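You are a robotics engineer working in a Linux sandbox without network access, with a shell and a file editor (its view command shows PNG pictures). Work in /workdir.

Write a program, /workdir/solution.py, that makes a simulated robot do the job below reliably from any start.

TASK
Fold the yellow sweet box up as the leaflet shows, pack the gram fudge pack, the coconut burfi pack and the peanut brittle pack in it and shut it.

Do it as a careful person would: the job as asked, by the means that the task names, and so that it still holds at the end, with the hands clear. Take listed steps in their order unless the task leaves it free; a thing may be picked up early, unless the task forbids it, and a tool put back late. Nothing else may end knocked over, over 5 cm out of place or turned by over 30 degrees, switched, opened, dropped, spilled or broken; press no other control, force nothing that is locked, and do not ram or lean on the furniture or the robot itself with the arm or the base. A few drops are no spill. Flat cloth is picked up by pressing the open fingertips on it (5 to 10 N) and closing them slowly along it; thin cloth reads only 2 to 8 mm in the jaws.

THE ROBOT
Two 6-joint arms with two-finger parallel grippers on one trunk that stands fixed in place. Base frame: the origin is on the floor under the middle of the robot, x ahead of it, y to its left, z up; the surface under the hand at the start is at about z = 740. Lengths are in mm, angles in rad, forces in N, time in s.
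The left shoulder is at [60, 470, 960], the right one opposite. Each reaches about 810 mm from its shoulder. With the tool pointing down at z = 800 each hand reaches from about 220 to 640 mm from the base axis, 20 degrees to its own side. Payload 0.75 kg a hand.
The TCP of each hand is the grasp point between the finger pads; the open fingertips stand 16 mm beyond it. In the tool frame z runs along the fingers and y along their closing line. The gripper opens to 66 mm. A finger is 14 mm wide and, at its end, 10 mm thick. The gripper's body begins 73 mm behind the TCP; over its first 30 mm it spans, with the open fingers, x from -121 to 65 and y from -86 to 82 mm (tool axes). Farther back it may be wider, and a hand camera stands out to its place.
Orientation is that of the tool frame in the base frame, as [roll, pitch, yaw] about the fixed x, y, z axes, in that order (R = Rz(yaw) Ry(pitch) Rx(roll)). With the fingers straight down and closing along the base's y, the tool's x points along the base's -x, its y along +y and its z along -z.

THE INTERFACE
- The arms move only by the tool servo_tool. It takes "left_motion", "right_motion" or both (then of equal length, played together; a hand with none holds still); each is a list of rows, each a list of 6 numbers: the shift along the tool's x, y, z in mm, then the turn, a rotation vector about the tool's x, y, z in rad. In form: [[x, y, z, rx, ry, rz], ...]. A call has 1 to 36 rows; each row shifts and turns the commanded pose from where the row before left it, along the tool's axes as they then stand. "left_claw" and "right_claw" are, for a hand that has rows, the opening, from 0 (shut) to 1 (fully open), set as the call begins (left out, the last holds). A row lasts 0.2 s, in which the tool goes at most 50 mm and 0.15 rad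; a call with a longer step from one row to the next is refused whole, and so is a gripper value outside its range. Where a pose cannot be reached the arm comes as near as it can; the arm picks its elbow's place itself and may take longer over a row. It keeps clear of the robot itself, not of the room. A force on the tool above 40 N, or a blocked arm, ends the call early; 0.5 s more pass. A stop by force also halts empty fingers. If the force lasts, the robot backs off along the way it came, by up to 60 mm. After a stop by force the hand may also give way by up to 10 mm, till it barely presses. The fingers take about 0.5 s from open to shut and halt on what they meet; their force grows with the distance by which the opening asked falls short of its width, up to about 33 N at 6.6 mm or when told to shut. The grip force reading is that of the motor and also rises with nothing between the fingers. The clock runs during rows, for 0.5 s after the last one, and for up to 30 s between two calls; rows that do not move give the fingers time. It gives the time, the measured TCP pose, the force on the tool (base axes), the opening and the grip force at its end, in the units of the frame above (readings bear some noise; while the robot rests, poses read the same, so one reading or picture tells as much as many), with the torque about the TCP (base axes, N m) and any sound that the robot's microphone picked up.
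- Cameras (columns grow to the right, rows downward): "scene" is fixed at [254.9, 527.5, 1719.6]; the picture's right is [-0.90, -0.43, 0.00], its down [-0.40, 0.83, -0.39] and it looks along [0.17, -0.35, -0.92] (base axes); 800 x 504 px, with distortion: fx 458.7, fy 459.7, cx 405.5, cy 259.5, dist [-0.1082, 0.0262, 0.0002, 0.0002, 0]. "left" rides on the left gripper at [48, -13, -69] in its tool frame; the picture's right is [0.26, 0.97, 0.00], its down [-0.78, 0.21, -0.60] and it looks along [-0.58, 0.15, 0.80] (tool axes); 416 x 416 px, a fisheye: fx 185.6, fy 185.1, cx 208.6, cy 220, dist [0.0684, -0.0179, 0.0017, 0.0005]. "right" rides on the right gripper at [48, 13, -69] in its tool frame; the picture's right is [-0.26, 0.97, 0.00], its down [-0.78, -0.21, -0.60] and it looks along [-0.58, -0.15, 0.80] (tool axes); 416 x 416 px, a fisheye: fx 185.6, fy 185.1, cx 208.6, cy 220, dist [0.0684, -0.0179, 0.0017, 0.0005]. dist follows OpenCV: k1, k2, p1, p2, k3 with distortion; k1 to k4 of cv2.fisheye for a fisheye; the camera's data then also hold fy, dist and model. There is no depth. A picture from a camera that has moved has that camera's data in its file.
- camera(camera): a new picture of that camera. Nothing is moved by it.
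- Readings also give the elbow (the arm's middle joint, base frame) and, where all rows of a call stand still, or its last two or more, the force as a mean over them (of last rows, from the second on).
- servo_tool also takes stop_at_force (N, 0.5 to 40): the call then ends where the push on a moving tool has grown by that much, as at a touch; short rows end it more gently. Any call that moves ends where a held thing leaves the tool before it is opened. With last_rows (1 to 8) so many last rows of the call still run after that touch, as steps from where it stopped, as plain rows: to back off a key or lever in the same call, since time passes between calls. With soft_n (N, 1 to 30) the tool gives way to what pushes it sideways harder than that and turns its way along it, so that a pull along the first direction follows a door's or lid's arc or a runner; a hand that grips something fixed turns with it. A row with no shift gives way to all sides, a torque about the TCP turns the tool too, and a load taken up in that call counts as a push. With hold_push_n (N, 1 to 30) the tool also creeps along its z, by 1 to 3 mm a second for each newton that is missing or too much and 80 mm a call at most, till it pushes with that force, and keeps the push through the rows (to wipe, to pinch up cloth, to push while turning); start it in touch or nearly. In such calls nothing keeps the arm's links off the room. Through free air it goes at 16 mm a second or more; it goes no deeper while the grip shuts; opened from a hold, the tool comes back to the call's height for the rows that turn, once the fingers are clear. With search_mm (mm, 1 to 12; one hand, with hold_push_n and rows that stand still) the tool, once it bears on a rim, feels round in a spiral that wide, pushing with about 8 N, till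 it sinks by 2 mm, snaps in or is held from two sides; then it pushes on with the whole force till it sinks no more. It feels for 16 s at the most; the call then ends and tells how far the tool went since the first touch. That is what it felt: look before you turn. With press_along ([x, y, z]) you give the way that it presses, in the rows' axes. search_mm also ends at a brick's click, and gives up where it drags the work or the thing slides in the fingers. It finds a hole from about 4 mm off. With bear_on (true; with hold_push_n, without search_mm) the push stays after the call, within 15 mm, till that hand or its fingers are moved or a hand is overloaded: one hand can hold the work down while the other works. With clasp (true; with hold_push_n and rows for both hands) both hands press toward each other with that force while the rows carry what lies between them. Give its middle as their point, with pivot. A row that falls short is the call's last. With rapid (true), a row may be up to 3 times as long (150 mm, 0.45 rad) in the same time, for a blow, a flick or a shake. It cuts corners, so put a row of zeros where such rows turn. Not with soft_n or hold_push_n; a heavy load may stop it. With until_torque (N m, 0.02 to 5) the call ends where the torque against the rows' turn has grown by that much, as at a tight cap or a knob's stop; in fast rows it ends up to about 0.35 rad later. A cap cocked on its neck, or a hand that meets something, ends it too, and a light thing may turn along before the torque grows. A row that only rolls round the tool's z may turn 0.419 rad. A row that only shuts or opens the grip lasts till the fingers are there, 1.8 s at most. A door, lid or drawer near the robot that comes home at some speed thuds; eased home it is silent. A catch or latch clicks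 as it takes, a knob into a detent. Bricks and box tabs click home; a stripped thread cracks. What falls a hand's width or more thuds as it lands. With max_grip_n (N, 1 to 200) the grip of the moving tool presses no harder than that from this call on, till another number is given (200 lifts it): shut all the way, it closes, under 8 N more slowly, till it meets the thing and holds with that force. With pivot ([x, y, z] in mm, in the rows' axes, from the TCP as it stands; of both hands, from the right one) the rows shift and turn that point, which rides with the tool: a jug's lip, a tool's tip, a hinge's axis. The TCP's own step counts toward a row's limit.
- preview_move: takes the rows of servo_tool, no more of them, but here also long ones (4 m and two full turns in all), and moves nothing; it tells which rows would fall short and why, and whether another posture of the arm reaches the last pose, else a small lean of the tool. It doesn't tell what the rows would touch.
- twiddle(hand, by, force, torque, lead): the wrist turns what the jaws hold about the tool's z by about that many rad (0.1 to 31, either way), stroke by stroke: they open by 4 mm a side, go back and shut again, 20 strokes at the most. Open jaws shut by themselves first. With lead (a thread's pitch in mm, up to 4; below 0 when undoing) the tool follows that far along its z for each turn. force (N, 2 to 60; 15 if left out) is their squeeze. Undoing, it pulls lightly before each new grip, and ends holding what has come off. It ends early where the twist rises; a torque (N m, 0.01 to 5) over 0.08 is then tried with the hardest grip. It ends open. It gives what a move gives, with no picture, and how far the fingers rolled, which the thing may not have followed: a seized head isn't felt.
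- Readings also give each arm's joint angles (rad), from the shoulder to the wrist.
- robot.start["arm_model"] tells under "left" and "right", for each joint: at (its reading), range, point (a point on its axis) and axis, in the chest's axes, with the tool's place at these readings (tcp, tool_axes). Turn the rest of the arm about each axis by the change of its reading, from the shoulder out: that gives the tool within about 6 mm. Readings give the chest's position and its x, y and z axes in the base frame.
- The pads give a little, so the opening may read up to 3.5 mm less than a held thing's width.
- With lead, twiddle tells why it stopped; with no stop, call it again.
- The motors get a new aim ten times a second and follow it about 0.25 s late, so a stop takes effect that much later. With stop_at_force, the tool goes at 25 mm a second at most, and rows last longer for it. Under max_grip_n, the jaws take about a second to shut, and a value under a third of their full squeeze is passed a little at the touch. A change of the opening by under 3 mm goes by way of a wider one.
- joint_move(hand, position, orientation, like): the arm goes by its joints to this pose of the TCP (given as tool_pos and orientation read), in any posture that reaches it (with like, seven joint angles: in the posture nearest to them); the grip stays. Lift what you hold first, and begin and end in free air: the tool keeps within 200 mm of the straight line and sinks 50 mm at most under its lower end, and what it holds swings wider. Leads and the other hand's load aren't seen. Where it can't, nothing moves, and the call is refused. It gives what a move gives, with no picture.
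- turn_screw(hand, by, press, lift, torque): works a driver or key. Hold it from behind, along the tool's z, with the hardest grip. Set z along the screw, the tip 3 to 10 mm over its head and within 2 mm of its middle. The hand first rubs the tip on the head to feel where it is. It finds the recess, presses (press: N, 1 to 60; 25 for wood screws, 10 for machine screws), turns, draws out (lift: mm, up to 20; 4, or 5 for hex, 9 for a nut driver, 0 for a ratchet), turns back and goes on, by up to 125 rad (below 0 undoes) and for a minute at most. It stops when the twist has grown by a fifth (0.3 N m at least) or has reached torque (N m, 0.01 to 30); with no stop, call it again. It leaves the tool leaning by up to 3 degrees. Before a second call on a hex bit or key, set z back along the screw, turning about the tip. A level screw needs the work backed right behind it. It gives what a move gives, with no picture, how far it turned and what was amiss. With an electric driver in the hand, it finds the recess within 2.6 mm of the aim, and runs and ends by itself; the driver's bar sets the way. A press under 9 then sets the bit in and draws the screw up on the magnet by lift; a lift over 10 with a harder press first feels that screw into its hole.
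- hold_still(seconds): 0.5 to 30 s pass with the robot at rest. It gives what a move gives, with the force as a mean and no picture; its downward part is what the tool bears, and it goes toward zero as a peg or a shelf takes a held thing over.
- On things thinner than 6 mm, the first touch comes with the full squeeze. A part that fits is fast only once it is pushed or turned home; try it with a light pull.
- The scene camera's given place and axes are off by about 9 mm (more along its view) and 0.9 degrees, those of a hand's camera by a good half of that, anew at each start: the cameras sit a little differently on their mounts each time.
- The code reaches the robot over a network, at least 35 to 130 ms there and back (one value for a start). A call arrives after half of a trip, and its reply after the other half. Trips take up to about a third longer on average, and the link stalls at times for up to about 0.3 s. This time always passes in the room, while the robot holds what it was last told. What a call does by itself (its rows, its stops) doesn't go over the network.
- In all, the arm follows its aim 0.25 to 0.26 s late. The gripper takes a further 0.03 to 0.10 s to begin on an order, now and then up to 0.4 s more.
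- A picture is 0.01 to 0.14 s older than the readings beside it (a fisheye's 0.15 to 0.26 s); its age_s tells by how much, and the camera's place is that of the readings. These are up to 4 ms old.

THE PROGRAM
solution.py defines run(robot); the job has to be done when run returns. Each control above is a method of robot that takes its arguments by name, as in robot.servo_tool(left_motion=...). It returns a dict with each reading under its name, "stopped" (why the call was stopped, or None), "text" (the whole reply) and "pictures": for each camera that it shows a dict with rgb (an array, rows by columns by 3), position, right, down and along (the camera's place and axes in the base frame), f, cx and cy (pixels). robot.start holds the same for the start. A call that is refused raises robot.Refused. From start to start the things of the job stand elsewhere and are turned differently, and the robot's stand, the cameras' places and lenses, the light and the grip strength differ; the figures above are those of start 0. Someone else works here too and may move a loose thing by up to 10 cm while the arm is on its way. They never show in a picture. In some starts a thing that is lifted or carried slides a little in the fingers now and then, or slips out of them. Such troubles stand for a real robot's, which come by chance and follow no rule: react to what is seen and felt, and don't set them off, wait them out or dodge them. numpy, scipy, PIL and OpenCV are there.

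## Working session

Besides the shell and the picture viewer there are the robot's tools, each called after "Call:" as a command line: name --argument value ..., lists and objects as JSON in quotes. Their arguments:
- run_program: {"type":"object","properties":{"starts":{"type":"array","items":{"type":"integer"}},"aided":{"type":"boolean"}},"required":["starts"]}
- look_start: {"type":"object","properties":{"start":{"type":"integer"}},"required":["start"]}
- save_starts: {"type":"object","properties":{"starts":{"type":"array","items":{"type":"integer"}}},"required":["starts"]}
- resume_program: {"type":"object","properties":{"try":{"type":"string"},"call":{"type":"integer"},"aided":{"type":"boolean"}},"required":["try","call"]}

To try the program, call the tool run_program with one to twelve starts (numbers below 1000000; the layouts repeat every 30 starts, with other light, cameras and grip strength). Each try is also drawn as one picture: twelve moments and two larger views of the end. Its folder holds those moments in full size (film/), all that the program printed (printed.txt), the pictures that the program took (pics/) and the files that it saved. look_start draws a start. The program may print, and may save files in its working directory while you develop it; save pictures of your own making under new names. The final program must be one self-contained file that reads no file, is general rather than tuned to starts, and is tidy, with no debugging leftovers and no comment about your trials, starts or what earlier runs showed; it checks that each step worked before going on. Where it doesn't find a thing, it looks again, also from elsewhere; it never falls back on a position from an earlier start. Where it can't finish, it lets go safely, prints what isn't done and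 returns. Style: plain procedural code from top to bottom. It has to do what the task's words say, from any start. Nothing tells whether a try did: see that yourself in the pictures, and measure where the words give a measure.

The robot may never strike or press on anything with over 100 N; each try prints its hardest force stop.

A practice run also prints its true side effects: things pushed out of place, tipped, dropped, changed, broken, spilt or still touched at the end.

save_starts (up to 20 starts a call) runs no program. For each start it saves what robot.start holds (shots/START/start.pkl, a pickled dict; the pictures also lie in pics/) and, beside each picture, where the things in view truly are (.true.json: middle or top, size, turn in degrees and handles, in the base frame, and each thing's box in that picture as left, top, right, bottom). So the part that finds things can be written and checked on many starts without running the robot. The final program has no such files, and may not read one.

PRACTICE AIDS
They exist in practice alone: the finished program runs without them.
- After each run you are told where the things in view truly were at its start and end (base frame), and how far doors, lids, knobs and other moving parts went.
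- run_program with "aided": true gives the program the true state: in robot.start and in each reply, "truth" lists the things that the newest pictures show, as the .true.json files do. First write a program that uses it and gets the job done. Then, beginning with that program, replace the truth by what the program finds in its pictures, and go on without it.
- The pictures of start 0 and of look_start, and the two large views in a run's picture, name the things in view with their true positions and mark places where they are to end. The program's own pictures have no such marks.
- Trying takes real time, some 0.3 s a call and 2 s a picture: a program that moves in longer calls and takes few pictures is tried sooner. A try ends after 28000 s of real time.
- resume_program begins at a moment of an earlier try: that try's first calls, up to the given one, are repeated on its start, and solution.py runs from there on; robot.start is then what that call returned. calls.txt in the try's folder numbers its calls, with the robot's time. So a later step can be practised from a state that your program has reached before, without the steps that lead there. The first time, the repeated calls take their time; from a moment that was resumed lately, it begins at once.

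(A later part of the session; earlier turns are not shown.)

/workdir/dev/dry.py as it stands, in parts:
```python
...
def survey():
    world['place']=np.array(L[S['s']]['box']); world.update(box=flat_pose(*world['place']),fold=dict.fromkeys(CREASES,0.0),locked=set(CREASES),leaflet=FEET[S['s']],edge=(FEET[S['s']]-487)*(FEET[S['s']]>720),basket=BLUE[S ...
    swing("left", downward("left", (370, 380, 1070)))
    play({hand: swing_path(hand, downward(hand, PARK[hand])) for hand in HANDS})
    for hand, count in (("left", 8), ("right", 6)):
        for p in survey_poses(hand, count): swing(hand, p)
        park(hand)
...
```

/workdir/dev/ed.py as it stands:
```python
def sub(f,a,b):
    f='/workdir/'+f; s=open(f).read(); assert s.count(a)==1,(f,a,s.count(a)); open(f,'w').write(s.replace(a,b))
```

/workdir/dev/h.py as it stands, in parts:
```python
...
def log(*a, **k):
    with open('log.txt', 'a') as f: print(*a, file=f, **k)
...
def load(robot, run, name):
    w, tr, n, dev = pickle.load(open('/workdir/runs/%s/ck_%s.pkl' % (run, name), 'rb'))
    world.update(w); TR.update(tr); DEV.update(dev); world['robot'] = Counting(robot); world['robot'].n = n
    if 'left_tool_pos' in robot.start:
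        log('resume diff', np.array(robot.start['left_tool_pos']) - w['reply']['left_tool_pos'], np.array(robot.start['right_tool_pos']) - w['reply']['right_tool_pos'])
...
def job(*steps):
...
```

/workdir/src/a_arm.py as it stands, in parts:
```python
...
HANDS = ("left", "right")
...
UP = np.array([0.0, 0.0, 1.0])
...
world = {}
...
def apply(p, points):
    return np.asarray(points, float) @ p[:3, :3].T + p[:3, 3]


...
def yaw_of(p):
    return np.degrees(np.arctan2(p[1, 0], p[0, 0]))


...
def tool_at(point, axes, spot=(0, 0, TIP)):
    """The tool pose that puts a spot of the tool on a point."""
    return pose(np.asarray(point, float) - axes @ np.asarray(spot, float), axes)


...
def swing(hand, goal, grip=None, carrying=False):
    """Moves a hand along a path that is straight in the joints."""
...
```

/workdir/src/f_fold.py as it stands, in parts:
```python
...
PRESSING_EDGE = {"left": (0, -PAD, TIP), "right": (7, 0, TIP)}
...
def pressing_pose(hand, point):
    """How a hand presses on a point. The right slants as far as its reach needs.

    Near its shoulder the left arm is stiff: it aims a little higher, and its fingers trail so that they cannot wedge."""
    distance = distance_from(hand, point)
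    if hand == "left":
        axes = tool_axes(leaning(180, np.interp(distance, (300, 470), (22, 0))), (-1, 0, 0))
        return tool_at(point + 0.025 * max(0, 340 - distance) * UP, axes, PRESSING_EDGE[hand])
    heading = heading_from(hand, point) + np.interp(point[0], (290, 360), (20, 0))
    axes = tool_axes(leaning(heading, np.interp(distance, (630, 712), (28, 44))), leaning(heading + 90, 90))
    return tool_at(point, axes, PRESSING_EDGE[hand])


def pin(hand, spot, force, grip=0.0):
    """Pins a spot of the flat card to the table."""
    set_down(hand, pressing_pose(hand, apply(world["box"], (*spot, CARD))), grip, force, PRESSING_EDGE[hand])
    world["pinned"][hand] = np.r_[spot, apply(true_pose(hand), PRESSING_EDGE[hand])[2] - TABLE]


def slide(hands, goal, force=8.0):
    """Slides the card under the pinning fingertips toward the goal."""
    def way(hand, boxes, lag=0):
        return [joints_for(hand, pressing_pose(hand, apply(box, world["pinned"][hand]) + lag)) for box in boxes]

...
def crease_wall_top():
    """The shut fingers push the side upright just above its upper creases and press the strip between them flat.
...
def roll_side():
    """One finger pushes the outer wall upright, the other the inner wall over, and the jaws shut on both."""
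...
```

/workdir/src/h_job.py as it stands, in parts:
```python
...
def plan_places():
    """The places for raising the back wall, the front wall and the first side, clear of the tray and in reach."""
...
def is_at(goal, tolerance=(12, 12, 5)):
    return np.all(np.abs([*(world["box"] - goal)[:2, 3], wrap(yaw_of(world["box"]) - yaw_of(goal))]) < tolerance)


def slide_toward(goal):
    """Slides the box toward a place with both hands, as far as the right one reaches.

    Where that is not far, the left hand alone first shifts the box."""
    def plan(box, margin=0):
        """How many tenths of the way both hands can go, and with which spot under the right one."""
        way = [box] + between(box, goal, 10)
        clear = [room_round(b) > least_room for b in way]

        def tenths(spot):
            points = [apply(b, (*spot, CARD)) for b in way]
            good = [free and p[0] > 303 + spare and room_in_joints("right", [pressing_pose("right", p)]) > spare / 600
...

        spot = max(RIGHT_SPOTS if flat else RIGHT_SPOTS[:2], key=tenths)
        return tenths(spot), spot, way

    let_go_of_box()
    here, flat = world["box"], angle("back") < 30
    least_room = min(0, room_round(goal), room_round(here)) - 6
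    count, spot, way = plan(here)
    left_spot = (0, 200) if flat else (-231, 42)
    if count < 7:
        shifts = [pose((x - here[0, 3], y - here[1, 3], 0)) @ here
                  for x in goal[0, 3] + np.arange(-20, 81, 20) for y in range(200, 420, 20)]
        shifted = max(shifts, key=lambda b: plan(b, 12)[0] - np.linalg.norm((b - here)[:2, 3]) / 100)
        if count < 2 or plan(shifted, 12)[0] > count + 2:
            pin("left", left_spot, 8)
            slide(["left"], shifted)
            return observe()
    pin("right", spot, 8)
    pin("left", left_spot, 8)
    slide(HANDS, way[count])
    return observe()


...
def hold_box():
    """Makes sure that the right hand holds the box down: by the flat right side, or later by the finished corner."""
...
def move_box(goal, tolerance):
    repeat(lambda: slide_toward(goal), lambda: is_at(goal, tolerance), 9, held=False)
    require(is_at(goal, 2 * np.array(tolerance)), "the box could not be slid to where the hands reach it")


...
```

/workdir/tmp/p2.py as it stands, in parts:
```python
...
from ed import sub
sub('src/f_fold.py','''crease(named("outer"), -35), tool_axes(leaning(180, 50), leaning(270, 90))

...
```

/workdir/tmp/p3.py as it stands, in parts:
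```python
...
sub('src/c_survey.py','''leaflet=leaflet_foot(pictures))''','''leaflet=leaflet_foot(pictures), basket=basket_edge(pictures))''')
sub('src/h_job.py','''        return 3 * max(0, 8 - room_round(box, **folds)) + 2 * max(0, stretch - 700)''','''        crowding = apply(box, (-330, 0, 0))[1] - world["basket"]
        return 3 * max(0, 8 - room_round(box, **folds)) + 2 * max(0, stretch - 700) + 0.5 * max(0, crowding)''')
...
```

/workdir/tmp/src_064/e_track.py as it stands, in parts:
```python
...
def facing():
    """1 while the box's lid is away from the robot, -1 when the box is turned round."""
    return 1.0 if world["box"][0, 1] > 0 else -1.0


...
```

```bash
cd /workdir; sed -i 's/    play({hand: swing_path(hand, downward(hand, PARK\[hand\])) for hand in HANDS})/    park("left"); park("right")/' dev/dry.py; cat dev/dryall; sed -n 1,200p dev/dry.py | head -120; nproc
```

```text
#!/bin/bash
cd /workdir; export OMP_NUM_THREADS=1 OPENBLAS_NUM_THREADS=1
python3 dev/dry.py ${1:-$(seq -s, 1 15)} $3 > tmp/d1.txt 2>&1 &  python3 dev/dry.py ${2:-$(seq -s, 16 29)} $3 > tmp/d2.txt 2>&1; wait
cat tmp/d1.txt tmp/d2.txt | grep -vFf tmp/d0.txt | sed 's/c(360 210 65) c(400 340 -65)//; s/rows [0-9]* obs [0-9]*//' | cut -c1-250
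"""kinematic dry run over the layouts: dry.py [starts]"""
import sys, pickle, traceback, glob, collections, numpy as np
src=''.join(open(f).read() for f in sorted(glob.glob('/workdir/src/[a-y]_*.py')))
G={'__name__':'dry'}; exec(compile(src,'solution.py','exec'),G)
globals().update({k:v for k,v in G.items() if k!='__name__'})
L=pickle.load(open('/workdir/tmp/layouts.pkl','rb'))
w0,_,_=pickle.load(open('/workdir/runs/010_start0/ck_cal.pkl','rb'))
FEET={s:round((f-635)/50)*50+(630 if s==3 else 635) for s,f in pickle.load(open('/workdir/tmp/feet.pkl','rb')).items()}; FEET[24]=685
BLUE=pickle.load(open('/workdir/tmp/blue.pkl','rb'))
SKIP=('run','<module>','<lambda>','repeat','move','fold_box','<dictcomp>')
def where(): return '>'.join([f.name for f in traceback.extract_stack() if f.filename=='solution.py' and f.name not in SKIP][-3:])
def grid(x,y,z): return np.array(np.meshgrid(x,y,z)).reshape(3,-1).T
OPEN={}; REP=collections.defaultdict(dict); S={}
def body(hand):
    sy=-13 if hand=='left' else 13
    return {'rail':grid([-20,20],np.linspace(-86,86,9),[-103,-73]),'fish':grid([40,65],[sy-20,sy,sy+20],[-105,-70]),'d405':grid([-121,-105,-90,-75,-60,-40],[-25,0,25],[-130,-100,-75]),'finger':np.array([(x,y*(OPEN[hand]/2+5+0.3*(16-z)),z) for x in (-7,7) for y in (-1,1) for z in (16,-10,-40)]),'motor':grid([-30,30],[-35,35],[-230,-200,-160,-120])}
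DIST=[cv2.distanceTransform(np.uint8(CHART!=i),cv2.DIST_L2,3) for i in range(len(NAMES))]
def panel_dist(P,poses):
    best=(999,None)
    for i,T in enumerate(poses):
        Q=apply(inverse(T),P); ij=np.clip(Q[:,:2]+350.5,0,699).astype(int)
        best=min(best,(np.hypot(DIST[i][ij[:,0],ij[:,1]],Q[:,2]).min(),NAMES[i]))
    return best
def parts_of(h,q):
    p,el,wr=arm_points(h,q); parts={n:apply(p,v) for n,v in body(h).items()}
    parts['forearm']=np.array([el+(wr-el)*t+d for t in np.linspace(0,1,9) for d in 30*np.vstack([np.eye(3),-np.eye(3)])])
    return parts
def play(paths,grips=None,parts=1,carrying=False,**k):
    OPEN.update(grips or {}); wh=where()
    poses=panel_poses(world['box'],[world['fold'][n] for n in CREASES])
    for h,path in paths.items():
        S['rows']+=len(path)
        for i in list(range(0,len(path),2))+[len(path)-1]:
            q=path[i]; o=[x for x in HANDS if x!=h][0]
            O=np.vstack(list(parts_of(o,paths[o][min(i,len(paths[o])-1)] if o in paths else world['aim'][o]).values()))
            for n,P in parts_of(h,q).items():
                on=np.any([np.all(np.abs(apply(inverse(k),P)[:,:2])<(60,35),1) for k in S['packs'].values()],0) if n!='finger' or 'take' not in wh else 0
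                z=(P[:,2]-np.where(P[:,0]<190,833,740+22*on)).min()
                oo=np.linalg.norm(P[:,None]-O,axis=2).min(); checks=[(n+'/other',oo,25),(n+'/leaflet',leaflet_gap(np.vstack([P[P[:,1]<480],[0,0,740]])),15),(n+'/bluetray',np.min(np.where(P[:,1]>BLUE[S['s']],P[:,2]-790,99)),10)]
                if n!='finger' or wh.endswith('swing'):
                    d,pn=panel_dist(P,poses); checks+=[(n+'/ground',z,12)]+[(n+'/'+pn,d,10)]*('slide' not in wh and 'carry' not in wh)
                for key,val,lim in checks:
                    if val<lim: r=REP[h[0],wh,key]; r[S['s']]=min(r.get(S['s'],99),round(float(val)))
        q=np.array(path); room=min((q-JOINT_LOW).min(),(JOINT_HIGH-q).min())
        if room<0.03: r=REP[h[0],wh,'room']; r[S['s']]=min(r.get(S['s'],99),round(100*room))
        world['aim'][h]=path[-1]
    return True
def press(hand,force,spot=None):
    world['push'][hand]=np.asarray(force,float)
    if spot is not None: world['spot'][hand]=np.asarray(spot,float)
def observe(**expected):
    worked={named(k.replace('_',' ')):a for k,a in expected.items()}
    if 'overfold_back' in where(): worked['back']=89
    if where().endswith('seat_side'): world['clicks']+=1
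    if where().endswith('lift_front_wall'): world['box']=pose((15,0,0))@world['box']@pose(axes=rot_z(np.radians(-3)))
    if len(sys.argv)>2 and sys.argv[2]=='n':
        if where().endswith('fold_in') and facing()>0 and 'left front ear' in worked: worked.update(back=79,front=84)
        if where().endswith('carry_box') and facing()>0: worked.update({'left wing':80,'right wing':80,'back':89})
    world['fold'].update(worked); S['obs']+=1; S['seq'].append(where().split('>')[-1]+('(%.0f %.0f %.0f)'%(*world['box'][:2,3],yaw_of(world['box'])) if 'slide' in where() or 'carry' in where() else ''))
    return G['look_round'](0)
def survey():
    world['place']=np.array(L[S['s']]['box']); world.update(box=flat_pose(*world['place']),fold=dict.fromkeys(CREASES,0.0),locked=set(CREASES),leaflet=FEET[S['s']],edge=(FEET[S['s']]-487)*(FEET[S['s']]>720),basket=BLUE[S['s']])
    swing("left", downward("left", (370, 380, 1070)))
    park("left"); park("right")
    for hand, count in (("left", 8), ("right", 6)):
        for p in survey_poses(hand, count): swing(hand, p)
        park(hand)
def find_pack(pictures,name,near=None): return S['packs'][name]
def wrap_fn(name,after):
    f=G[name]
    def g(*a,**k):
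        r=f(*a,**k); after(r,*a); return r
    G[name]=g
def put(r,name,slot):
    if r: S['packs'][name]=world['box']@flat_pose(50*slot,0,90,10)
def brought(r,name,spot): S['packs'][name]=world['packs'][name]; S['seq'].append('b(%.0f %.0f)'%tuple(world['packs'][name][:2,3]))
wrap_fn('put_in',put); wrap_fn('bring_nearer',brought)
nop=lambda *a,**k:0
G.update(realign=nop,lengthwise_shift=nop,pack_colour=nop,play=play,observe=observe,survey=survey,settle=nop,press=press,pause=nop,look=nop,add_evidence=nop,holding=lambda h:True,true_pose=aimed_pose,true_joints=lambda h:world['aim'][h],gap=lambda h:2,find_pack=find_pack)
for s in (map(int,sys.argv[1].split(',')) if len(sys.argv)>1 and sys.argv[1]!='all' else L):
    l=L[s]; world.clear(); world.update(mount=w0['mount'],shoulder=l['shoulder'],offset={h:np.zeros(6) for h in HANDS},trim={h:np.zeros(6) for h in HANDS},push={h:np.zeros(3) for h in HANDS},spot={h:np.zeros(3) for h in HANDS},aim=dict(l['q']),pinned={},clicks=0)
    S.update(s=s,rows=0,obs=0,seq=[],packs={n:flat_pose(*p,PACK_HEIGHT) for n,p in l['packs'].items()}); OPEN.update(left=66,right=66)
    try:
        fold_box(); pack_box(); shut_box(); clear_hands(); res='ok'
    except Trouble as e:
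        res='TROUBLE %s %s'%(e,[f.name+':'+str(f.lineno) for f in traceback.extract_tb(e.__traceback__) if f.name not in SKIP])
    print(s,res,'rows',S['rows'],'obs',S['obs'],*[x.replace('slide_toward','s').replace('carry_box','c') for x in S['seq'] if '(' in x or sys.argv[2:]==['v']],flush=True)
for k,v in REP.items(): print(*k,'min',min(v.values()),'n',len(v),[s for s in v if v[s]==min(v.values())][:4])
2
```

```bash
cd /workdir; dev/dryall 10,4,25 6,14,17 n; cat > dev/e62.py <<'E'

def run(robot):
    load(robot, '064_start10', '05')
    def exp():
        near, far, farther = plan_places()
        log('far', far[:2, 3], yaw_of(far))
        move_box(far, (10, 14, 7))
    job(exp)
E
./b dev/e62.py
```

```text
10 ok  s(312 370 -87) s(458 370 -111) s(448 370 -111)  b(320 60) b(320 40)
4 ok  s(328 355 -87) s(458 355 -111) s(448 355 -111)  b(320 60) b(320 60)
25 ok  s(328 320 -87) s(440 320 -87)  b(460 140) b(320 120)
l pin>set_down>swing fish/tuck min 4 n 3 [4]
r move_box>slide_toward>slide room min 2 n 2 [10, 25]
r slide_toward>pin>set_down room min 1 n 1 [10]
l fold_side>fold_in fish/ground min 10 n 3 [10, 4, 25]
r pack_box>bring_nearer>take room min 3 n 1 [4]
r bring_nearer>take>set_grip room min 3 n 1 [4]
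l pin>set_down>swing fish/left wing min 9 n 1 [25]
r move_box>slide_toward>slide fish/ground min 1 n 1 [25]
r hold_box>pin>set_down fish/ground min 9 n 1 [25]
l pack_box>bring_nearer>take room min 2 n 1 [25]
l bring_nearer>take>set_grip room min 2 n 1 [25]
l pack_box>bring_nearer>swing finger/ground min 12 n 1 [25]
6 ok  s(328 310 -87) s(440 310 -87)  b(320 40) b(320 60) b(320 60)
14 ok  s(418 280 -58) s(338 255 -87) s(456 255 -87)  b(358 40) b(358 40) b(358 40)
17 ok  s(312 340 -87) s(431 340 -91) s(444 340 -91)  b(320 100) b(320 100)
r slide_toward>pin>set_down room min 0 n 1 [6]
l pin>set_down>swing fish/tuck min 4 n 2 [17]
l pin>set_down>swing fish/left wing min 4 n 3 [14]
l raise_walls>overfold_back_wall>lead_back_wall d405/bluetray min 9 n 1 [14]
l fold_side>nudge_back_wall>lead_back_wall d405/bluetray min 2 n 1 [14]
r park>swing room min 0 n 1 [17]
r move_box>slide_toward>slide fish/ground min 1 n 1 [17]
r move_box>slide_toward>slide room min 2 n 1 [17]
r hold_box>pin>set_down fish/ground min 6 n 1 [17]
l fold_side>fold_in fish/ground min 10 n 1 [17]
```

Call:
resume_program --try "064_start10" --call 159 --aided true

```text
start 10: the program ran to its end; ended at 483 s after 146 calls; force stops 2, the hardest at 40 N; side effects: none; picture: runs/066_start10/film.png
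truly, at the start (base frame, mm): yellow sweet box middle [264.0, 292.0, 741.0], turned -77.0 degrees; gram fudge pack middle [501.0, 97.0, 753.0], turned 174.0 degrees; yellow sweet box inside top [268.0, 293.0, 742.0], turned -77.0 degrees; coconut burfi pack middle [490.0, 23.0, 753.0], turned 169.0 degrees; peanut brittle pack middle [479.0, -51.0, 753.0], turned 173.0 degrees; yellow sweet box right inner wall middle [311.0, 86.0, 741.0], turned to 0.0 degrees (shut 90.0, open 0.0); yellow sweet box right wall top middle [302.0, 124.0, 741.0], turned to 0.0 degrees (shut 90.0, open 0.0); yellow sweet box left back ear middle [330.0, 432.0, 741.0], turned to 0.0 degrees (shut 90.0, open 0.0); yellow sweet box right outer wall middle [294.0, 162.0, 741.0], turned to 0.0 degrees (shut 90.0, open 0.0); yellow sweet box back wall middle [359.0, 314.0, 741.0], turned to -0.0 degrees (shut 90.0, open 0.0); yellow sweet box left outer wall middle [234.0, 422.0, 741.0], turned to 0.0 degrees (shut 90.0, open 0.0); yellow sweet box right front ear middle [197.0, 152.0, 741.0], turned to -0.0 degrees (shut 90.0, open 0.0); small steel tray middle [490.0, 23.0, 744.0], turned 172.0 degrees; yellow sweet box left wall top middle [225.0, 460.0, 741.0], turned to 0.0 degrees (shut 90.0, open 0.0); yellow sweet box left lid wing middle [428.0, 447.0, 741.0], turned to 0.0 degrees (shut 90.0, open 0.0); yellow sweet box lid middle [453.0, 335.0, 741.0], turned to -0.0 degrees (shut 90.0, open 0.0)
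truly, at the end (base frame, mm): yellow sweet box middle [448.0, 375.0, 741.0], turned -109.0 degrees; gram fudge pack middle [501.0, 97.0, 753.0], turned 174.0 degrees; yellow sweet box inside top [452.0, 374.0, 742.0], turned -109.0 degrees; coconut burfi pack middle [490.0, 23.0, 753.0], turned 169.0 degrees; peanut brittle pack middle [479.0, -51.0, 753.0], turned 173.0 degrees; yellow sweet box right inner wall middle [381.0, 175.0, 741.0], turned to 0.2 degrees (shut 90.0, open 0.0); yellow sweet box right wall top middle [393.0, 212.0, 741.0], turned to -0.2 degrees (shut 90.0, open 0.0); yellow sweet box right outer wall middle [405.0, 248.0, 741.0], turned to 0.0 degrees (shut 90.0, open 0.0); yellow sweet box right back ear middle [489.0, 239.0, 774.0], turned to -37.7 degrees (shut 90.0, open 0.0); small steel tray middle [490.0, 23.0, 744.0], turned 172.0 degrees; yellow sweet box right lid wing middle [487.0, 241.0, 873.0], turned to 0.2 degrees (shut 90.0, open 0.0); yellow sweet box left lid wing middle [563.0, 457.0, 873.0], turned to -4.2 degrees (shut 90.0, open 0.0); yellow sweet box right front ear middle [318.0, 290.0, 742.0], turned to 0.6 degrees (shut 90.0, open 0.0); yellow sweet box tuck flap middle [538.0, 345.0, 964.0], turned to 0.2 degrees (shut 90.0, open 0.0); yellow sweet box lid middle [524.0, 349.0, 872.0], turned to -2.3 degrees (shut 90.0, open 0.0); yellow sweet box left front ear middle [396.0, 521.0, 741.0], turned to 0.2 degrees (shut 90.0, open 0.0)
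truly, parts that move: yellow sweet box right inner wall turns from 90 (shut) to 0 (open) degrees: 0 at the start, 0 to 0.5 on the way, 0.2 at the end; yellow sweet box right wall top turns from 90 (shut) to 0 (open) degrees: 0 at the start, -0.4 to 0 on the way, -0.2 at the end; yellow sweet box left back ear turns from 90 (shut) to 0 (open) degrees: 0 at the start, -38 to 0 on the way, -37.6 at the end; yellow sweet box right outer wall turns from 90 (shut) to 0 (open) degrees: 0 at the start, 0 to 0 on the way, 0 at the end; yellow sweet box back wall turns from 90 (shut) to 0 (open) degrees: -0 at the start, -0 to -0 on the way, -0 at the end; yellow sweet box left outer wall turns from 90 (shut) to 0 (open) degrees: 0 at the start, 0 to 0 on the way, 0 at the end; yellow sweet box right front ear turns from 90 (shut) to 0 (open) degrees: -0 at the start, -0 to 1.3 on the way, 0.6 at the end; yellow sweet box left wall top turns from 90 (shut) to 0 (open) degrees: 0 at the start, -0.2 to 0 on the way, -0.1 at the end
```

```bash
cd /workdir; cut -c1-170 runs/066_start10/log.txt; ./tr 066_start10 160 310 400 | grep -E " (press|slide) " | grep -v "^[0-9]* r press" | sed -E 's/(lfe|lbe|rfe|rbe|lw|rw|lid|b)=[-0-9]* //g; s/tilt 0//' | head -60
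```

```text
resume diff [ 0.5 -0.2  0.3] [-0.9  0.4  0. ]
far [458. 370.] -111.0
  STOP 176 row 6 (left hand): the force on the tool passed its limit at 40 N  exp>move_box>slide_toward>slide
06 c188 t320 slide_toward (333 357 -89) b=89 lbe=-38 lw=-4 rbe=-37 A 0.99 ERR 1 1 0
  STOP 202 row 15 (left hand): the force on the tool passed its limit at 40 N  exp>move_box>slide_toward>slide
07 c214 t357 slide_toward (414 366 -101) b=84 lid=-3 lbe=-37 lw=-4 rbe=-38 A 0.99 ERR -0 1 0
08 c243 t399 slide_toward (431 370 -105) b=84 lid=-3 lbe=-37 lw=-4 rbe=-37 A 0.99 ERR -0 1 0
09 c274 t441 slide_toward (443 370 -108) b=84 lid=-3 lbe=-37 lw=-4 rbe=-37 A 0.98 ERR 1 0 0
10 c305 t482 slide_toward (450 369 -109) b=84 lid=-3 lbe=-37 lw=-4 rbe=-37 A 0.98 ERR 0 0 0
END c305 t482 b=88 lbe=-38 lw=-4 rbe=-38 | box [448, 375, 741] yaw -109 tilt 0
173 l press 4 tip [-232.1 31. 4.4] miss [-0.4 -1.7 -2.1] F [-0.8 -0.1 15.2] g 0.1 | box [304, 358, 741] yaw -85 
174 l press 2 tip [-231.9 31.5 4.1] miss [-0.2 -1.2 -2.4] F [-3.5 -9.8 12.4] g 0.1 | box [304, 358, 741] yaw -85 
176 l slide 20 tip [-225.7 83. 5.9] miss [-31.7 -193.3 4.6] F [-0.3 3.9 1.5] g 0.1 | box [331, 361, 741] yaw -89 
176 r slide 20 tip [220.1 54.4 5.7] miss [10.3 -42.1 1.] F [-4.5 3.2 0.3] g 0.1 | box [331, 361, 741] yaw -89 
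177 l press 2 tip [-228.9 32. 5.7] miss [-0. -0.1 -0.2] F [-1.3 5.7 -0.6] g 0.1 | box [331, 361, 741] yaw -89 
199 l press 4 tip [-231.7 35. 4.] miss [-0.5 2.4 -0.7] F [-0.7 0.1 13.9] g 0.0 | box [330, 359, 741] yaw -89 
200 l press 2 tip [-231.5 35.5 3.7] miss [-0.4 2.9 -1.] F [-2.7 -6.7 12.2] g 0.0 | box [330, 359, 741] yaw -89 
202 l slide 16 tip [-216.9 202.7 0.5] miss [-5.7 -36.3 -0.6] F [-0.1 -1.3 -0.9] g 0.0 | box [412, 372, 741] yaw -100 
202 r slide 16 tip [210. 81.8 5.7] miss [6.5 -2.3 0.4] F [-15.9 11. -0.7] g 0.1 | box [412, 372, 741] yaw -100 
203 l press 2 tip [-231.3 38.9 6.1] miss [-3.2 5.1 5.6] F [4.7 -8.9 0.1] g 0.0 | box [412, 371, 741] yaw -101 
226 l press 4 tip [-229.6 32.8 2.5] miss [-0.7 0.5 0.6] F [0.9 0.2 9.7] g 0.0 | box [411, 369, 741] yaw -101 
227 l press 2 tip [-229.7 33.3 2.4] miss [-0.7 1. 0.5] F [-1.9 -4.4 8.3] g 0.0 | box [411, 369, 741] yaw -101 
229 l slide 6 tip [-230.3 107.4 -0.3] miss [1.1 -4.7 -2.5] F [4.7 -17.7 8.9] g 0.0 | box [428, 375, 741] yaw -104 
229 r slide 6 tip [209.1 44.7 5.1] miss [2.7 -2.2 -0.4] F [17.1 -6.6 14.8] g 0.1 | box [428, 375, 741] yaw -104 
230 l slide 4 tip [-231.2 113.3 -0.2] miss [1.3 -3.6 -2.4] F [6.5 -20.2 10.4] g 0.0 | box [430, 378, 741] yaw -104 
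230 r slide 4 tip [205.8 46.6 5.2] miss [2.4 -2.7 -0.4] F [16.8 -6.6 14.6] g 0.1 | box [430, 378, 741] yaw -104 
231 l slide 3 tip [-230.9 112.9 0.1] miss [0.4 0.8 -2.1] F [-4.6 16.1 -1.2] g 0.0 | box [429, 376, 741] yaw -104 
231 r slide 3 tip [209.2 45.2 5.9] miss [2.8 -1.8 0.3] F [-19.1 7.1 2.3] g 0.1 | box [429, 376, 741] yaw -104 
232 l press 4 tip [-229.1 33.7 0.9] miss [-1.7 1. -1.3] F [1.9 -2.1 -6.] g 0.0 | box [429, 376, 741] yaw -104 
257 l press 4 tip [-229.3 30.9 2.4] miss [-0.8 -1.4 0.8] F [-3.3 5.5 8.9] g 0.0 | box [427, 373, 741] yaw -104 
258 l press 2 tip [-229.1 31.5 2.4] miss [-0.6 -0.9 0.8] F [-0.6 -7.7 8.3] g 0.0 | box [427, 373, 741] yaw -104 
260 l slide 4 tip [-226.1 82.5 1.8] miss [3.4 -1. -0.6] F [4.6 -15. 9.7] g 0.0 | box [439, 374, 741] yaw -107 
260 r slide 4 tip [215.2 42.5 5.3] miss [3.9 -0.2 0.1] F [16.3 -4.4 12.1] g 0.1 | box [439, 374, 741] yaw -107 
261 l slide 4 tip [-228.7 85.3 1.7] miss [4.4 0.7 -0.7] F [6. -12.7 8.7] g 0.0 | box [442, 377, 741] yaw -107 
261 r slide 4 tip [211.8 43.1 5.3] miss [4.8 0.1 0.1] F [20.7 -4.1 13.6] g 0.1 | box [442, 377, 741] yaw -107 
262 l slide 3 tip [-227.6 83.5 2.2] miss [2.1 -0. -0.2] F [-6. 13.6 -0.7] g 0.0 | box [441, 376, 741] yaw -107 
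262 r slide 3 tip [214.2 42.4 5.9] miss [3. -0.3 0.6] F [-20.5 5.6 0.3] g 0.1 | box [441, 376, 741] yaw -107 
263 l press 4 tip [-227. 34.7 4.4] miss [0.4 2. 2.] F [-1.2 1.8 -4.6] g 0.0 | box [440, 376, 741] yaw -107 
288 l press 4 tip [-228. 31. 2.4] miss [-0. -1.4 0.8] F [-1.8 5.5 9.6] g 0.0 | box [439, 374, 741] yaw -107 
289 l press 2 tip [-228. 31.1 2.3] miss [-0.1 -1.3 0.7] F [0.4 -7.8 8.3] g 0.0 | box [439, 374, 741] yaw -107 
291 l slide 3 tip [-227.4 57.6 2.3] miss [1.9 -3.1 -0.1] F [5.1 -15.8 9.9] g 0.0 | box [446, 374, 741] yaw -108 
291 r slide 3 tip [216.9 42.2 5.1] miss [3.9 -0.1 -0.1] F [17.1 -3.9 15.5] g 0.1 | box [446, 374, 741] yaw -108 
292 l slide 4 tip [-229.8 62.3 2.] miss [1.5 -1.5 -0.4] F [6.9 -13.9 9.4] g 0.0 | box [449, 376, 741] yaw -109 
292 r slide 4 tip [213.9 42.9 5.2] miss [5.1 0.6 0.] F [20. -2.4 17.2] g 0.1 | box [449, 376, 741] yaw -109 
293 l slide 3 tip [-228.5 61.1 2.7] miss [0.7 0.4 0.3] F [-8.1 15.2 -0.6] g 0.0 | box [448, 375, 741] yaw -109 
293 r slide 3 tip [215.4 42.4 5.7] miss [2.4 0.2 0.5] F [-20. 4.2 2.1] g 0.1 | box [448, 375, 741] yaw -109 
294 l press 4 tip [-227.4 33.7 3.3] miss [-0. 0.9 0.9] F [-3.2 4.4 -5.1] g 0.0 | box [448, 375, 741] yaw -109 
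```

```bash
cd /workdir; python3 - <<'E'
exec(open('dev/ed.py').read())
sub('src/f_fold.py','''np.interp(distance, (300, 470), (22, 0))), (-1, 0, 0))
        return tool_at(point + 0.025 * max(0, 340 - distance) * UP, axes, PRESSING_EDGE[hand])''','''np.interp(distance, (320, 500), (28, 0))), (-1, 0, 0))
        return tool_at(point + 0.025 * (370 - distance) * UP, axes, PRESSING_EDGE[hand])''')
sub('src/f_fold.py','''Near its shoulder the left arm is stiff: it aims a little higher, and its fingers trail so that they cannot wedge."""''','''The nearer its shoulder, the stiffer the left arm: the higher it aims, and the more its fingers trail, lest they wedge."""''')
sub('src/h_job.py','''    left_spot = (0, 200) if flat else (-231, 42)
''','''    left_spot = (0, 200) if flat else (-231, np.interp(here[0, 3], (320, 390), (40, -25)))
    if not flat:
        swing("left", pressing_pose("left", apply(here, (-255, -30, 110))), grip=0)
''')
sub('src/h_job.py','lambda: is_at(goal, tolerance), 9, held=False)','lambda: is_at(goal, tolerance), 12, held=False)')
E
dev/dryall 10,25 14,17 n;  ./b dev/e62.py
```

```text
10 ok  s(312 370 -87) s(458 370 -111) s(448 370 -111)  b(320 60) b(320 40)
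25 ok  s(328 320 -87) s(440 320 -87)  b(460 140) b(320 120)
r move_box>slide_toward>slide room min 2 n 2 [10, 25]
r slide_toward>pin>set_down room min 1 n 1 [10]
l fold_side>fold_in fish/ground min 10 n 2 [10, 25]
r move_box>slide_toward>slide fish/ground min 1 n 1 [25]
r hold_box>pin>set_down fish/ground min 9 n 1 [25]
l pack_box>bring_nearer>take room min 2 n 1 [25]
l bring_nearer>take>set_grip room min 2 n 1 [25]
l pack_box>bring_nearer>swing finger/ground min 12 n 1 [25]
14 ok  s(418 280 -58) s(338 255 -87) s(456 255 -87)  b(358 40) b(358 40) b(358 40)
17 ok  s(312 340 -87) s(431 340 -91) s(444 340 -91)  b(320 100) b(320 100)
l raise_walls>overfold_back_wall>lead_back_wall d405/bluetray min 9 n 1 [14]
l fold_side>nudge_back_wall>lead_back_wall d405/bluetray min 2 n 1 [14]
r park>swing room min 0 n 1 [17]
r move_box>slide_toward>slide fish/ground min 1 n 1 [17]
r move_box>slide_toward>slide room min 2 n 1 [17]
r hold_box>pin>set_down fish/ground min 6 n 1 [17]
l fold_side>fold_in fish/ground min 10 n 1 [17]
```

Call:
resume_program --try "064_start10" --call 159 --aided true

```text
start 10: the program ran to its end; ended at 411 s after 92 calls; force stops 1, the hardest at 50 N; side effects: none; picture: runs/067_start10/film.png
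truly, at the start (base frame, mm): yellow sweet box middle [264.0, 292.0, 741.0], turned -77.0 degrees; gram fudge pack middle [501.0, 97.0, 753.0], turned 174.0 degrees; yellow sweet box inside top [268.0, 293.0, 742.0], turned -77.0 degrees; coconut burfi pack middle [490.0, 23.0, 753.0], turned 169.0 degrees; peanut brittle pack middle [479.0, -51.0, 753.0], turned 173.0 degrees; yellow sweet box right inner wall middle [311.0, 86.0, 741.0], turned to 0.0 degrees (shut 90.0, open 0.0); yellow sweet box right wall top middle [302.0, 124.0, 741.0], turned to 0.0 degrees (shut 90.0, open 0.0); yellow sweet box left back ear middle [330.0, 432.0, 741.0], turned to 0.0 degrees (shut 90.0, open 0.0); yellow sweet box right outer wall middle [294.0, 162.0, 741.0], turned to 0.0 degrees (shut 90.0, open 0.0); yellow sweet box back wall middle [359.0, 314.0, 741.0], turned to -0.0 degrees (shut 90.0, open 0.0); yellow sweet box left outer wall middle [234.0, 422.0, 741.0], turned to 0.0 degrees (shut 90.0, open 0.0); yellow sweet box right front ear middle [197.0, 152.0, 741.0], turned to -0.0 degrees (shut 90.0, open 0.0); small steel tray middle [490.0, 23.0, 744.0], turned 172.0 degrees; yellow sweet box left wall top middle [225.0, 460.0, 741.0], turned to 0.0 degrees (shut 90.0, open 0.0); yellow sweet box left lid wing middle [428.0, 447.0, 741.0], turned to 0.0 degrees (shut 90.0, open 0.0); yellow sweet box lid middle [453.0, 335.0, 741.0], turned to -0.0 degrees (shut 90.0, open 0.0)
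truly, at the end (base frame, mm): yellow sweet box middle [448.0, 375.0, 741.0], turned -108.0 degrees; gram fudge pack middle [501.0, 97.0, 753.0], turned 174.0 degrees; yellow sweet box inside top [451.0, 373.0, 742.0], turned -108.0 degrees; coconut burfi pack middle [490.0, 23.0, 753.0], turned 169.0 degrees; peanut brittle pack middle [479.0, -51.0, 753.0], turned 173.0 degrees; yellow sweet box right inner wall middle [382.0, 174.0, 741.0], turned to 0.2 degrees (shut 90.0, open 0.0); yellow sweet box right wall top middle [394.0, 211.0, 741.0], turned to -0.2 degrees (shut 90.0, open 0.0); yellow sweet box right outer wall middle [406.0, 248.0, 741.0], turned to 0.0 degrees (shut 90.0, open 0.0); yellow sweet box right back ear middle [489.0, 239.0, 774.0], turned to -38.0 degrees (shut 90.0, open 0.0); small steel tray middle [490.0, 23.0, 744.0], turned 172.0 degrees; yellow sweet box right lid wing middle [484.0, 242.0, 873.0], turned to 0.2 degrees (shut 90.0, open 0.0); yellow sweet box left lid wing middle [558.0, 459.0, 873.0], turned to -4.2 degrees (shut 90.0, open 0.0); yellow sweet box right front ear middle [318.0, 289.0, 741.0], turned to 0.5 degrees (shut 90.0, open 0.0); yellow sweet box tuck flap middle [531.0, 347.0, 965.0], turned to 0.2 degrees (shut 90.0, open 0.0); yellow sweet box lid middle [520.0, 351.0, 873.0], turned to -2.1 degrees (shut 90.0, open 0.0); yellow sweet box left front ear middle [394.0, 520.0, 741.0], turned to 0.2 degrees (shut 90.0, open 0.0)
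truly, parts that move: yellow sweet box right inner wall turns from 90 (shut) to 0 (open) degrees: 0 at the start, 0 to 0.5 on the way, 0.2 at the end; yellow sweet box right wall top turns from 90 (shut) to 0 (open) degrees: 0 at the start, -0.4 to 0 on the way, -0.2 at the end; yellow sweet box left back ear turns from 90 (shut) to 0 (open) degrees: 0 at the start, -38 to 0 on the way, -37.9 at the end; yellow sweet box right outer wall turns from 90 (shut) to 0 (open) degrees: 0 at the start, 0 to 0 on the way, 0 at the end; yellow sweet box back wall turns from 90 (shut) to 0 (open) degrees: -0 at the start, -0 to -0 on the way, -0 at the end; yellow sweet box left outer wall turns from 90 (shut) to 0 (open) degrees: 0 at the start, 0 to 0 on the way, 0 at the end; yellow sweet box right front ear turns from 90 (shut) to 0 (open) degrees: -0 at the start, -0 to 1.3 on the way, 0.5 at the end; yellow sweet box left wall top turns from 90 (shut) to 0 (open) degrees: 0 at the start, -0.2 to 0 on the way, -0.1 at the end
```

```bash
cd /workdir; cut -c1-170 runs/067_start10/log.txt; ./tr 067_start10 160 310 400 | grep -E " (press|slide) " | grep -v "^[0-9]* r press" | sed -E 's/(lfe|lbe|rfe|rbe|lw|rw|lid|b)=[-0-9]* //g; s/tilt 0//' | head -30; grep -h "hardest\|force stop" runs/067_start10/*.txt | head -3
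```

```text
resume diff [ 0.5 -0.2  0.3] [-0.9  0.4  0. ]
far [458. 370.] -111.0
  STOP 177 row 12 (left hand): the force on the tool passed its limit at 50 N  exp>move_box>slide_toward>slide
06 c189 t322 slide_toward (363 361 -93) b=86 lbe=-38 lw=-4 rbe=-37 A 0.98 ERR 0 0 -0
07 c221 t368 slide_toward (440 371 -106) b=86 lbe=-38 lw=-3 rbe=-37 A 0.98 ERR 1 1 -0
08 c251 t410 slide_toward (450 369 -109) b=85 lid=-3 lbe=-38 lw=-4 rbe=-37 A 0.98 ERR -0 0 -0
END c251 t410 b=88 lbe=-38 lw=-4 rbe=-38 | box [448, 375, 741] yaw -108 tilt 0
174 l press 4 tip [-232.1 30. 5.2] miss [-0.6 -1.2 -3.1] F [-1.5 1.9 14.] g 0.0 | box [303, 359, 741] yaw -85 
175 l press 2 tip [-232. 30.6 5.1] miss [-0.4 -0.6 -3.2] F [-4. -6.4 12.5] g 0.0 | box [303, 359, 741] yaw -85 
177 l slide 20 tip [-218.9 144.6 2.6] miss [-24.1 -130.1 5.5] F [-0.8 2.5 0.9] g 0.0 | box [361, 366, 741] yaw -92 
177 r slide 20 tip [220.8 71.9 5.8] miss [11. -25.1 1.2] F [-8.9 6.9 -1.5] g 0.0 | box [361, 366, 741] yaw -92 
178 l press 2 tip [-228.5 31.1 2.3] miss [-0.1 0.4 -0.3] F [-2.2 6.9 1.1] g 0.0 | box [361, 366, 741] yaw -92 
204 l press 4 tip [-230. -9.2 5.] miss [0.5 0. -1.6] F [-2.3 0.9 12.4] g 0.0 | box [361, 364, 741] yaw -92 
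205 l press 2 tip [-229.9 -8.3 4.5] miss [0.5 0.8 -2.1] F [-0.9 -7.6 12.2] g 0.0 | box [361, 364, 741] yaw -92 
207 l slide 12 tip [-232.1 152.2 2.] miss [0.9 -2.8 4.1] F [3.2 -16.8 19.2] g 0.0 | box [434, 376, 741] yaw -105 
207 r slide 12 tip [207.4 66.4 5.2] miss [3.9 -0.2 -0.2] F [13.3 -8.6 12.4] g 0.0 | box [434, 376, 741] yaw -105 
208 l slide 4 tip [-233.7 157.1 1.7] miss [0.4 -0.9 4.] F [3.8 -14.6 18.1] g 0.0 | box [438, 378, 741] yaw -105 
208 r slide 4 tip [205.1 68.3 5.2] miss [5.7 1.5 -0.1] F [17.4 -9.5 14.3] g 0.0 | box [438, 378, 741] yaw -105 
209 l slide 3 tip [-233. 155.5 2.5] miss [0.2 0.4 4.7] F [-3.7 10.9 0.8] g 0.0 | box [437, 377, 741] yaw -105 
209 r slide 3 tip [206.9 66.8 6.] miss [3.4 0.3 0.5] F [-17.4 9.1 1.1] g 0.0 | box [437, 377, 741] yaw -105 
210 l press 4 tip [-227.1 -8.8 3.1] miss [0.4 0.7 5.3] F [2.5 -3.5 -3.4] g 0.0 | box [437, 377, 741] yaw -105 
234 l press 4 tip [-229.2 -33.8 2.6] miss [-0.9 0.5 1.1] F [-0.4 1.7 15.] g 0.0 | box [437, 376, 741] yaw -105 
235 l press 2 tip [-229.2 -33.4 2.5] miss [-0.9 0.9 1.] F [-0.5 -6.9 13.5] g 0.0 | box [437, 376, 741] yaw -105 
237 l slide 3 tip [-230.7 1.8 2.1] miss [2.4 -2.1 3.] F [6.8 -16.4 19.2] g 0.0 | box [446, 374, 741] yaw -108 
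237 r slide 3 tip [215.9 38.3 5.1] miss [1.6 -1.3 -0.2] F [2.7 0.4 10.5] g 0.0 | box [446, 374, 741] yaw -108 
238 l slide 4 tip [-231.7 5.2 1.7] miss [3.8 -0.8 2.7] F [8.4 -14.9 18.5] g 0.0 | box [448, 374, 741] yaw -108 
238 r slide 4 tip [215.5 38.8 5.1] miss [2.9 -2.2 -0.1] F [15.9 -4.8 13.4] g 0.0 | box [448, 374, 741] yaw -108 
239 l slide 3 tip [-231.1 5. 2.5] miss [2. 0.9 3.4] F [-6.4 12.7 3.1] g 0.0 | box [448, 374, 741] yaw -108 
239 r slide 3 tip [215.8 38.2 5.9] miss [1.4 -1.3 0.6] F [-19.5 6.5 1.5] g 0.0 | box [448, 374, 741] yaw -108 
240 l press 4 tip [-225.9 -33.1 3.] miss [1.5 1.1 3.9] F [-1.5 2.2 -2.8] g 0.0 | box [448, 374, 741] yaw -108 
```

```bash
cd /workdir; python3 - <<'E'
exec(open('dev/ed.py').read())
sub('src/h_job.py','''    left_spot = (0, 200) if flat else (-231, np.interp(here[0, 3], (320, 390), (40, -25)))
    if not flat:
        swing("left", pressing_pose("left", apply(here, (-255, -30, 110))), grip=0)
''','''    left_spot = (0, 200) if flat else (-231, np.interp(here[0, 3], (310, 380), (32, -25)))
    if not flat:
        swing("left", pressing_pose("left", apply(here, (-255, -30, 110))), grip=0)
''')
sub('src/h_job.py','''    pin("right", spot, 8)
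    pin("left", left_spot, 8)
    slide(HANDS, way[count])
''','''    if not flat:
        travel = np.linalg.norm(apply(goal, (*left_spot, 0)) - apply(here, (*left_spot, 0)))
        count = int(min(count, 35 * (58 - left_spot[1]) / travel))
    pin("right", spot, 8)
    pin("left", left_spot, 8)
    slide(HANDS, way[count])
''')
sub('src/h_job.py','''    Where that is not far, the left hand alone first shifts the box."""''','''    Where that is not far, the left hand alone first shifts the box. The left fingers creep over the card as they
    drag it, so on the narrow side flap they go only part of a long way."""''')
E
cat > dev/e63.py <<'E'

def run(robot):
    load(robot, '064_start25', '20')
    def exp():
        hold_box()
        crease_wall_top()
        hold_box()
        roll_side()
    job(exp)
E
./b dev/e63.py
```

```text
(no output)
```

Call:
resume_program --try "064_start25" --call 489 --aided true

```text
start 25: the program ran to its end; ended at 967 s after 53 calls; force stops 4, the hardest at 43 N; side effects: none; picture: runs/068_start25/film.png
truly, at the start (base frame, mm): yellow sweet box middle [369.0, 338.0, 741.0], turned -116.0 degrees; gram fudge pack middle [553.0, -5.0, 753.0], turned 93.0 degrees; yellow sweet box inside top [373.0, 336.0, 742.0], turned -116.0 degrees; coconut burfi pack middle [478.0, -7.0, 753.0], turned 88.0 degrees; peanut brittle pack middle [403.0, -8.0, 753.0], turned 92.0 degrees; yellow sweet box left outer wall middle [427.0, 458.0, 741.0], turned to 0.0 degrees (shut 90.0, open 0.0); yellow sweet box left front ear middle [336.0, 489.0, 741.0], turned to -0.0 degrees (shut 90.0, open 0.0); yellow sweet box left wall top middle [444.0, 493.0, 741.0], turned to 0.0 degrees (shut 90.0, open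 0.0); yellow sweet box left inner wall middle [461.0, 528.0, 741.0], turned to 0.0 degrees (shut 90.0, open 0.0); yellow sweet box front wall middle [282.0, 380.0, 741.0], turned to 0.0 degrees (shut 90.0, open 0.0); yellow sweet box left back ear middle [508.0, 406.0, 741.0], turned to 0.0 degrees (shut 90.0, open 0.0); yellow sweet box right inner wall middle [277.0, 148.0, 741.0], turned to 0.0 degrees (shut 90.0, open 0.0); yellow sweet box back wall middle [457.0, 295.0, 741.0], turned to -0.0 degrees (shut 90.0, open 0.0); yellow sweet box right wall top middle [294.0, 182.0, 741.0], turned to 0.0 degrees (shut 90.0, open 0.0); small steel tray middle [478.0, -7.0, 744.0], turned 91.0 degrees; yellow sweet box left lid wing middle [594.0, 356.0, 741.0], turned to 0.0 degrees (shut 90.0, open 0.0)
truly, at the end (base frame, mm): yellow sweet box middle [491.0, 325.0, 745.0], turned -84.0 degrees; gram fudge pack middle [555.0, -11.0, 753.0], turned 93.0 degrees; yellow sweet box inside top [495.0, 325.0, 746.0], turned -84.0 degrees; coconut burfi pack middle [480.0, -12.0, 753.0], turned 88.0 degrees; peanut brittle pack middle [405.0, -13.0, 753.0], turned 92.0 degrees; yellow sweet box right inner wall middle [513.0, 115.0, 741.0], turned to -0.0 degrees (shut 90.0, open 0.0); small steel tray middle [480.0, -13.0, 744.0], turned 91.0 degrees; yellow sweet box right wall top middle [509.0, 153.0, 741.0], turned to 0.0 degrees (shut 90.0, open 0.0); yellow sweet box right outer wall middle [505.0, 192.0, 741.0], turned to 2.1 degrees (shut 90.0, open 0.0); yellow sweet box right front ear middle [420.0, 194.0, 766.0], turned to 0.5 degrees (shut 90.0, open 0.0); yellow sweet box left front ear middle [417.0, 405.0, 792.0], turned to 99.5 degrees (shut 90.0, open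 0.0); yellow sweet box right back ear middle [583.0, 216.0, 774.0], turned to -35.1 degrees (shut 90.0, open 0.0); yellow sweet box left lid wing middle [556.0, 442.0, 881.0], turned to -3.7 degrees (shut 90.0, open 0.0); yellow sweet box right lid wing middle [578.0, 214.0, 873.0], turned to 0.1 degrees (shut 90.0, open 0.0); yellow sweet box tuck flap middle [577.0, 325.0, 969.0], turned to 0.0 degrees (shut 90.0, open 0.0); yellow sweet box lid middle [566.0, 328.0, 877.0], turned to -1.8 degrees (shut 90.0, open 0.0)
truly, parts that move: yellow sweet box left outer wall turns from 90 (shut) to 0 (open) degrees: 0 at the start, -12.9 to 8.5 on the way, 4.7 at the end; yellow sweet box left front ear turns from 90 (shut) to 0 (open) degrees: -0 at the start, -0 to 172 on the way, 99.5 at the end; yellow sweet box left wall top turns from 90 (shut) to 0 (open) degrees: 0 at the start, -55 to 0 on the way, -16.2 at the end; yellow sweet box left inner wall turns from 90 (shut) to 0 (open) degrees: 0 at the start, -17.5 to 0.2 on the way, -2.4 at the end; yellow sweet box front wall turns from 90 (shut) to 0 (open) degrees: 0 at the start, 0 to 119.4 on the way, 47.5 at the end; yellow sweet box left back ear turns from 90 (shut) to 0 (open) degrees: 0 at the start, -66.8 to 0.1 on the way, -35.8 at the end; yellow sweet box right inner wall turns from 90 (shut) to 0 (open) degrees: 0 at the start, -0.1 to 9 on the way, -0 at the end; yellow sweet box back wall turns from 90 (shut) to 0 (open) degrees: -0 at the start, -0.1 to 88.4 on the way, 86.6 at the end
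TROUBLE the right arm cannot reach where it is needed
```

```bash
cd /workdir
python3 - <<'E'
import pickle
m={}
for s,side in ((2,1),(7,1),(11,1),(5,-1),(9,-1)):
    m[tuple(round(v/3) for v in pickle.load(open(f'shots/{s}/start.pkl','rb'))['left_tool_pos'])]=side
pos={s:pickle.load(open(f'shots/{s}/start.pkl','rb'))['left_tool_pos'] for s in (2,7,11,5,9)}
open('dev/e64.py','w').write('''
SAB = %r
real_ct = crease_wall_top
def crease_wall_top():
    here = np.array(world['robot'].start['left_tool_pos'])
    for p, side in SAB:
        if np.abs(here - p).max() < 1 and side == facing() and not DEV.get('sab'):
            DEV['sab'] = 1; log('  SABOTAGE'); return
    real_ct()
''' % [(pos[s],side) for s,side in ((2,1),(7,1),(11,1),(5,-1),(9,-1))])
E
cat dev/e64.py | head -3; ./b dev/e64.py; cp -r src tmp/src_069; dev/dryall 2,5 7,9 n
```

```text
SAB = [([466.9, 362.8, 1013.9], 1), ([349.5, 230.3, 1046.3], 1), ([335.2, 250.8, 1068.8], 1), ([368.8, 432.8, 1066.1], -1), ([366.1, 201.9, 993.2], -1)]
real_ct = crease_wall_top
2 ok  s(388 320 -61) s(328 305 -87) s(440 305 -87)  b(320 40) b(320 40) b(320 40)
5 ok  s(312 325 -87) s(402 325 -87) s(440 325 -87)  b(320 60) b(320 40) b(320 40)
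l raise_walls>overfold_back_wall>lead_back_wall d405/bluetray min 9 n 1 [2]
l fold_side>nudge_back_wall>lead_back_wall d405/bluetray min 2 n 1 [2]
l pin>set_down>swing fish/left wing min 9 n 1 [5]
r move_box>slide_toward>slide room min 0 n 1 [5]
l fold_side>fold_in fish/ground min 10 n 1 [5]
7 ok  s(338 305 -87) s(456 305 -87)  b(358 80) b(358 40) b(358 40)
9 ok  s(328 305 -87) s(440 305 -87)  b(320 40) b(320 40) b(320 40)
l raise_walls>overfold_back_wall>lead_back_wall d405/bluetray min 9 n 2 [7, 9]
l fold_side>fold_in fish/ground min 10 n 1 [7]
l fold_side>nudge_back_wall>lead_back_wall d405/bluetray min 2 n 1 [9]
```

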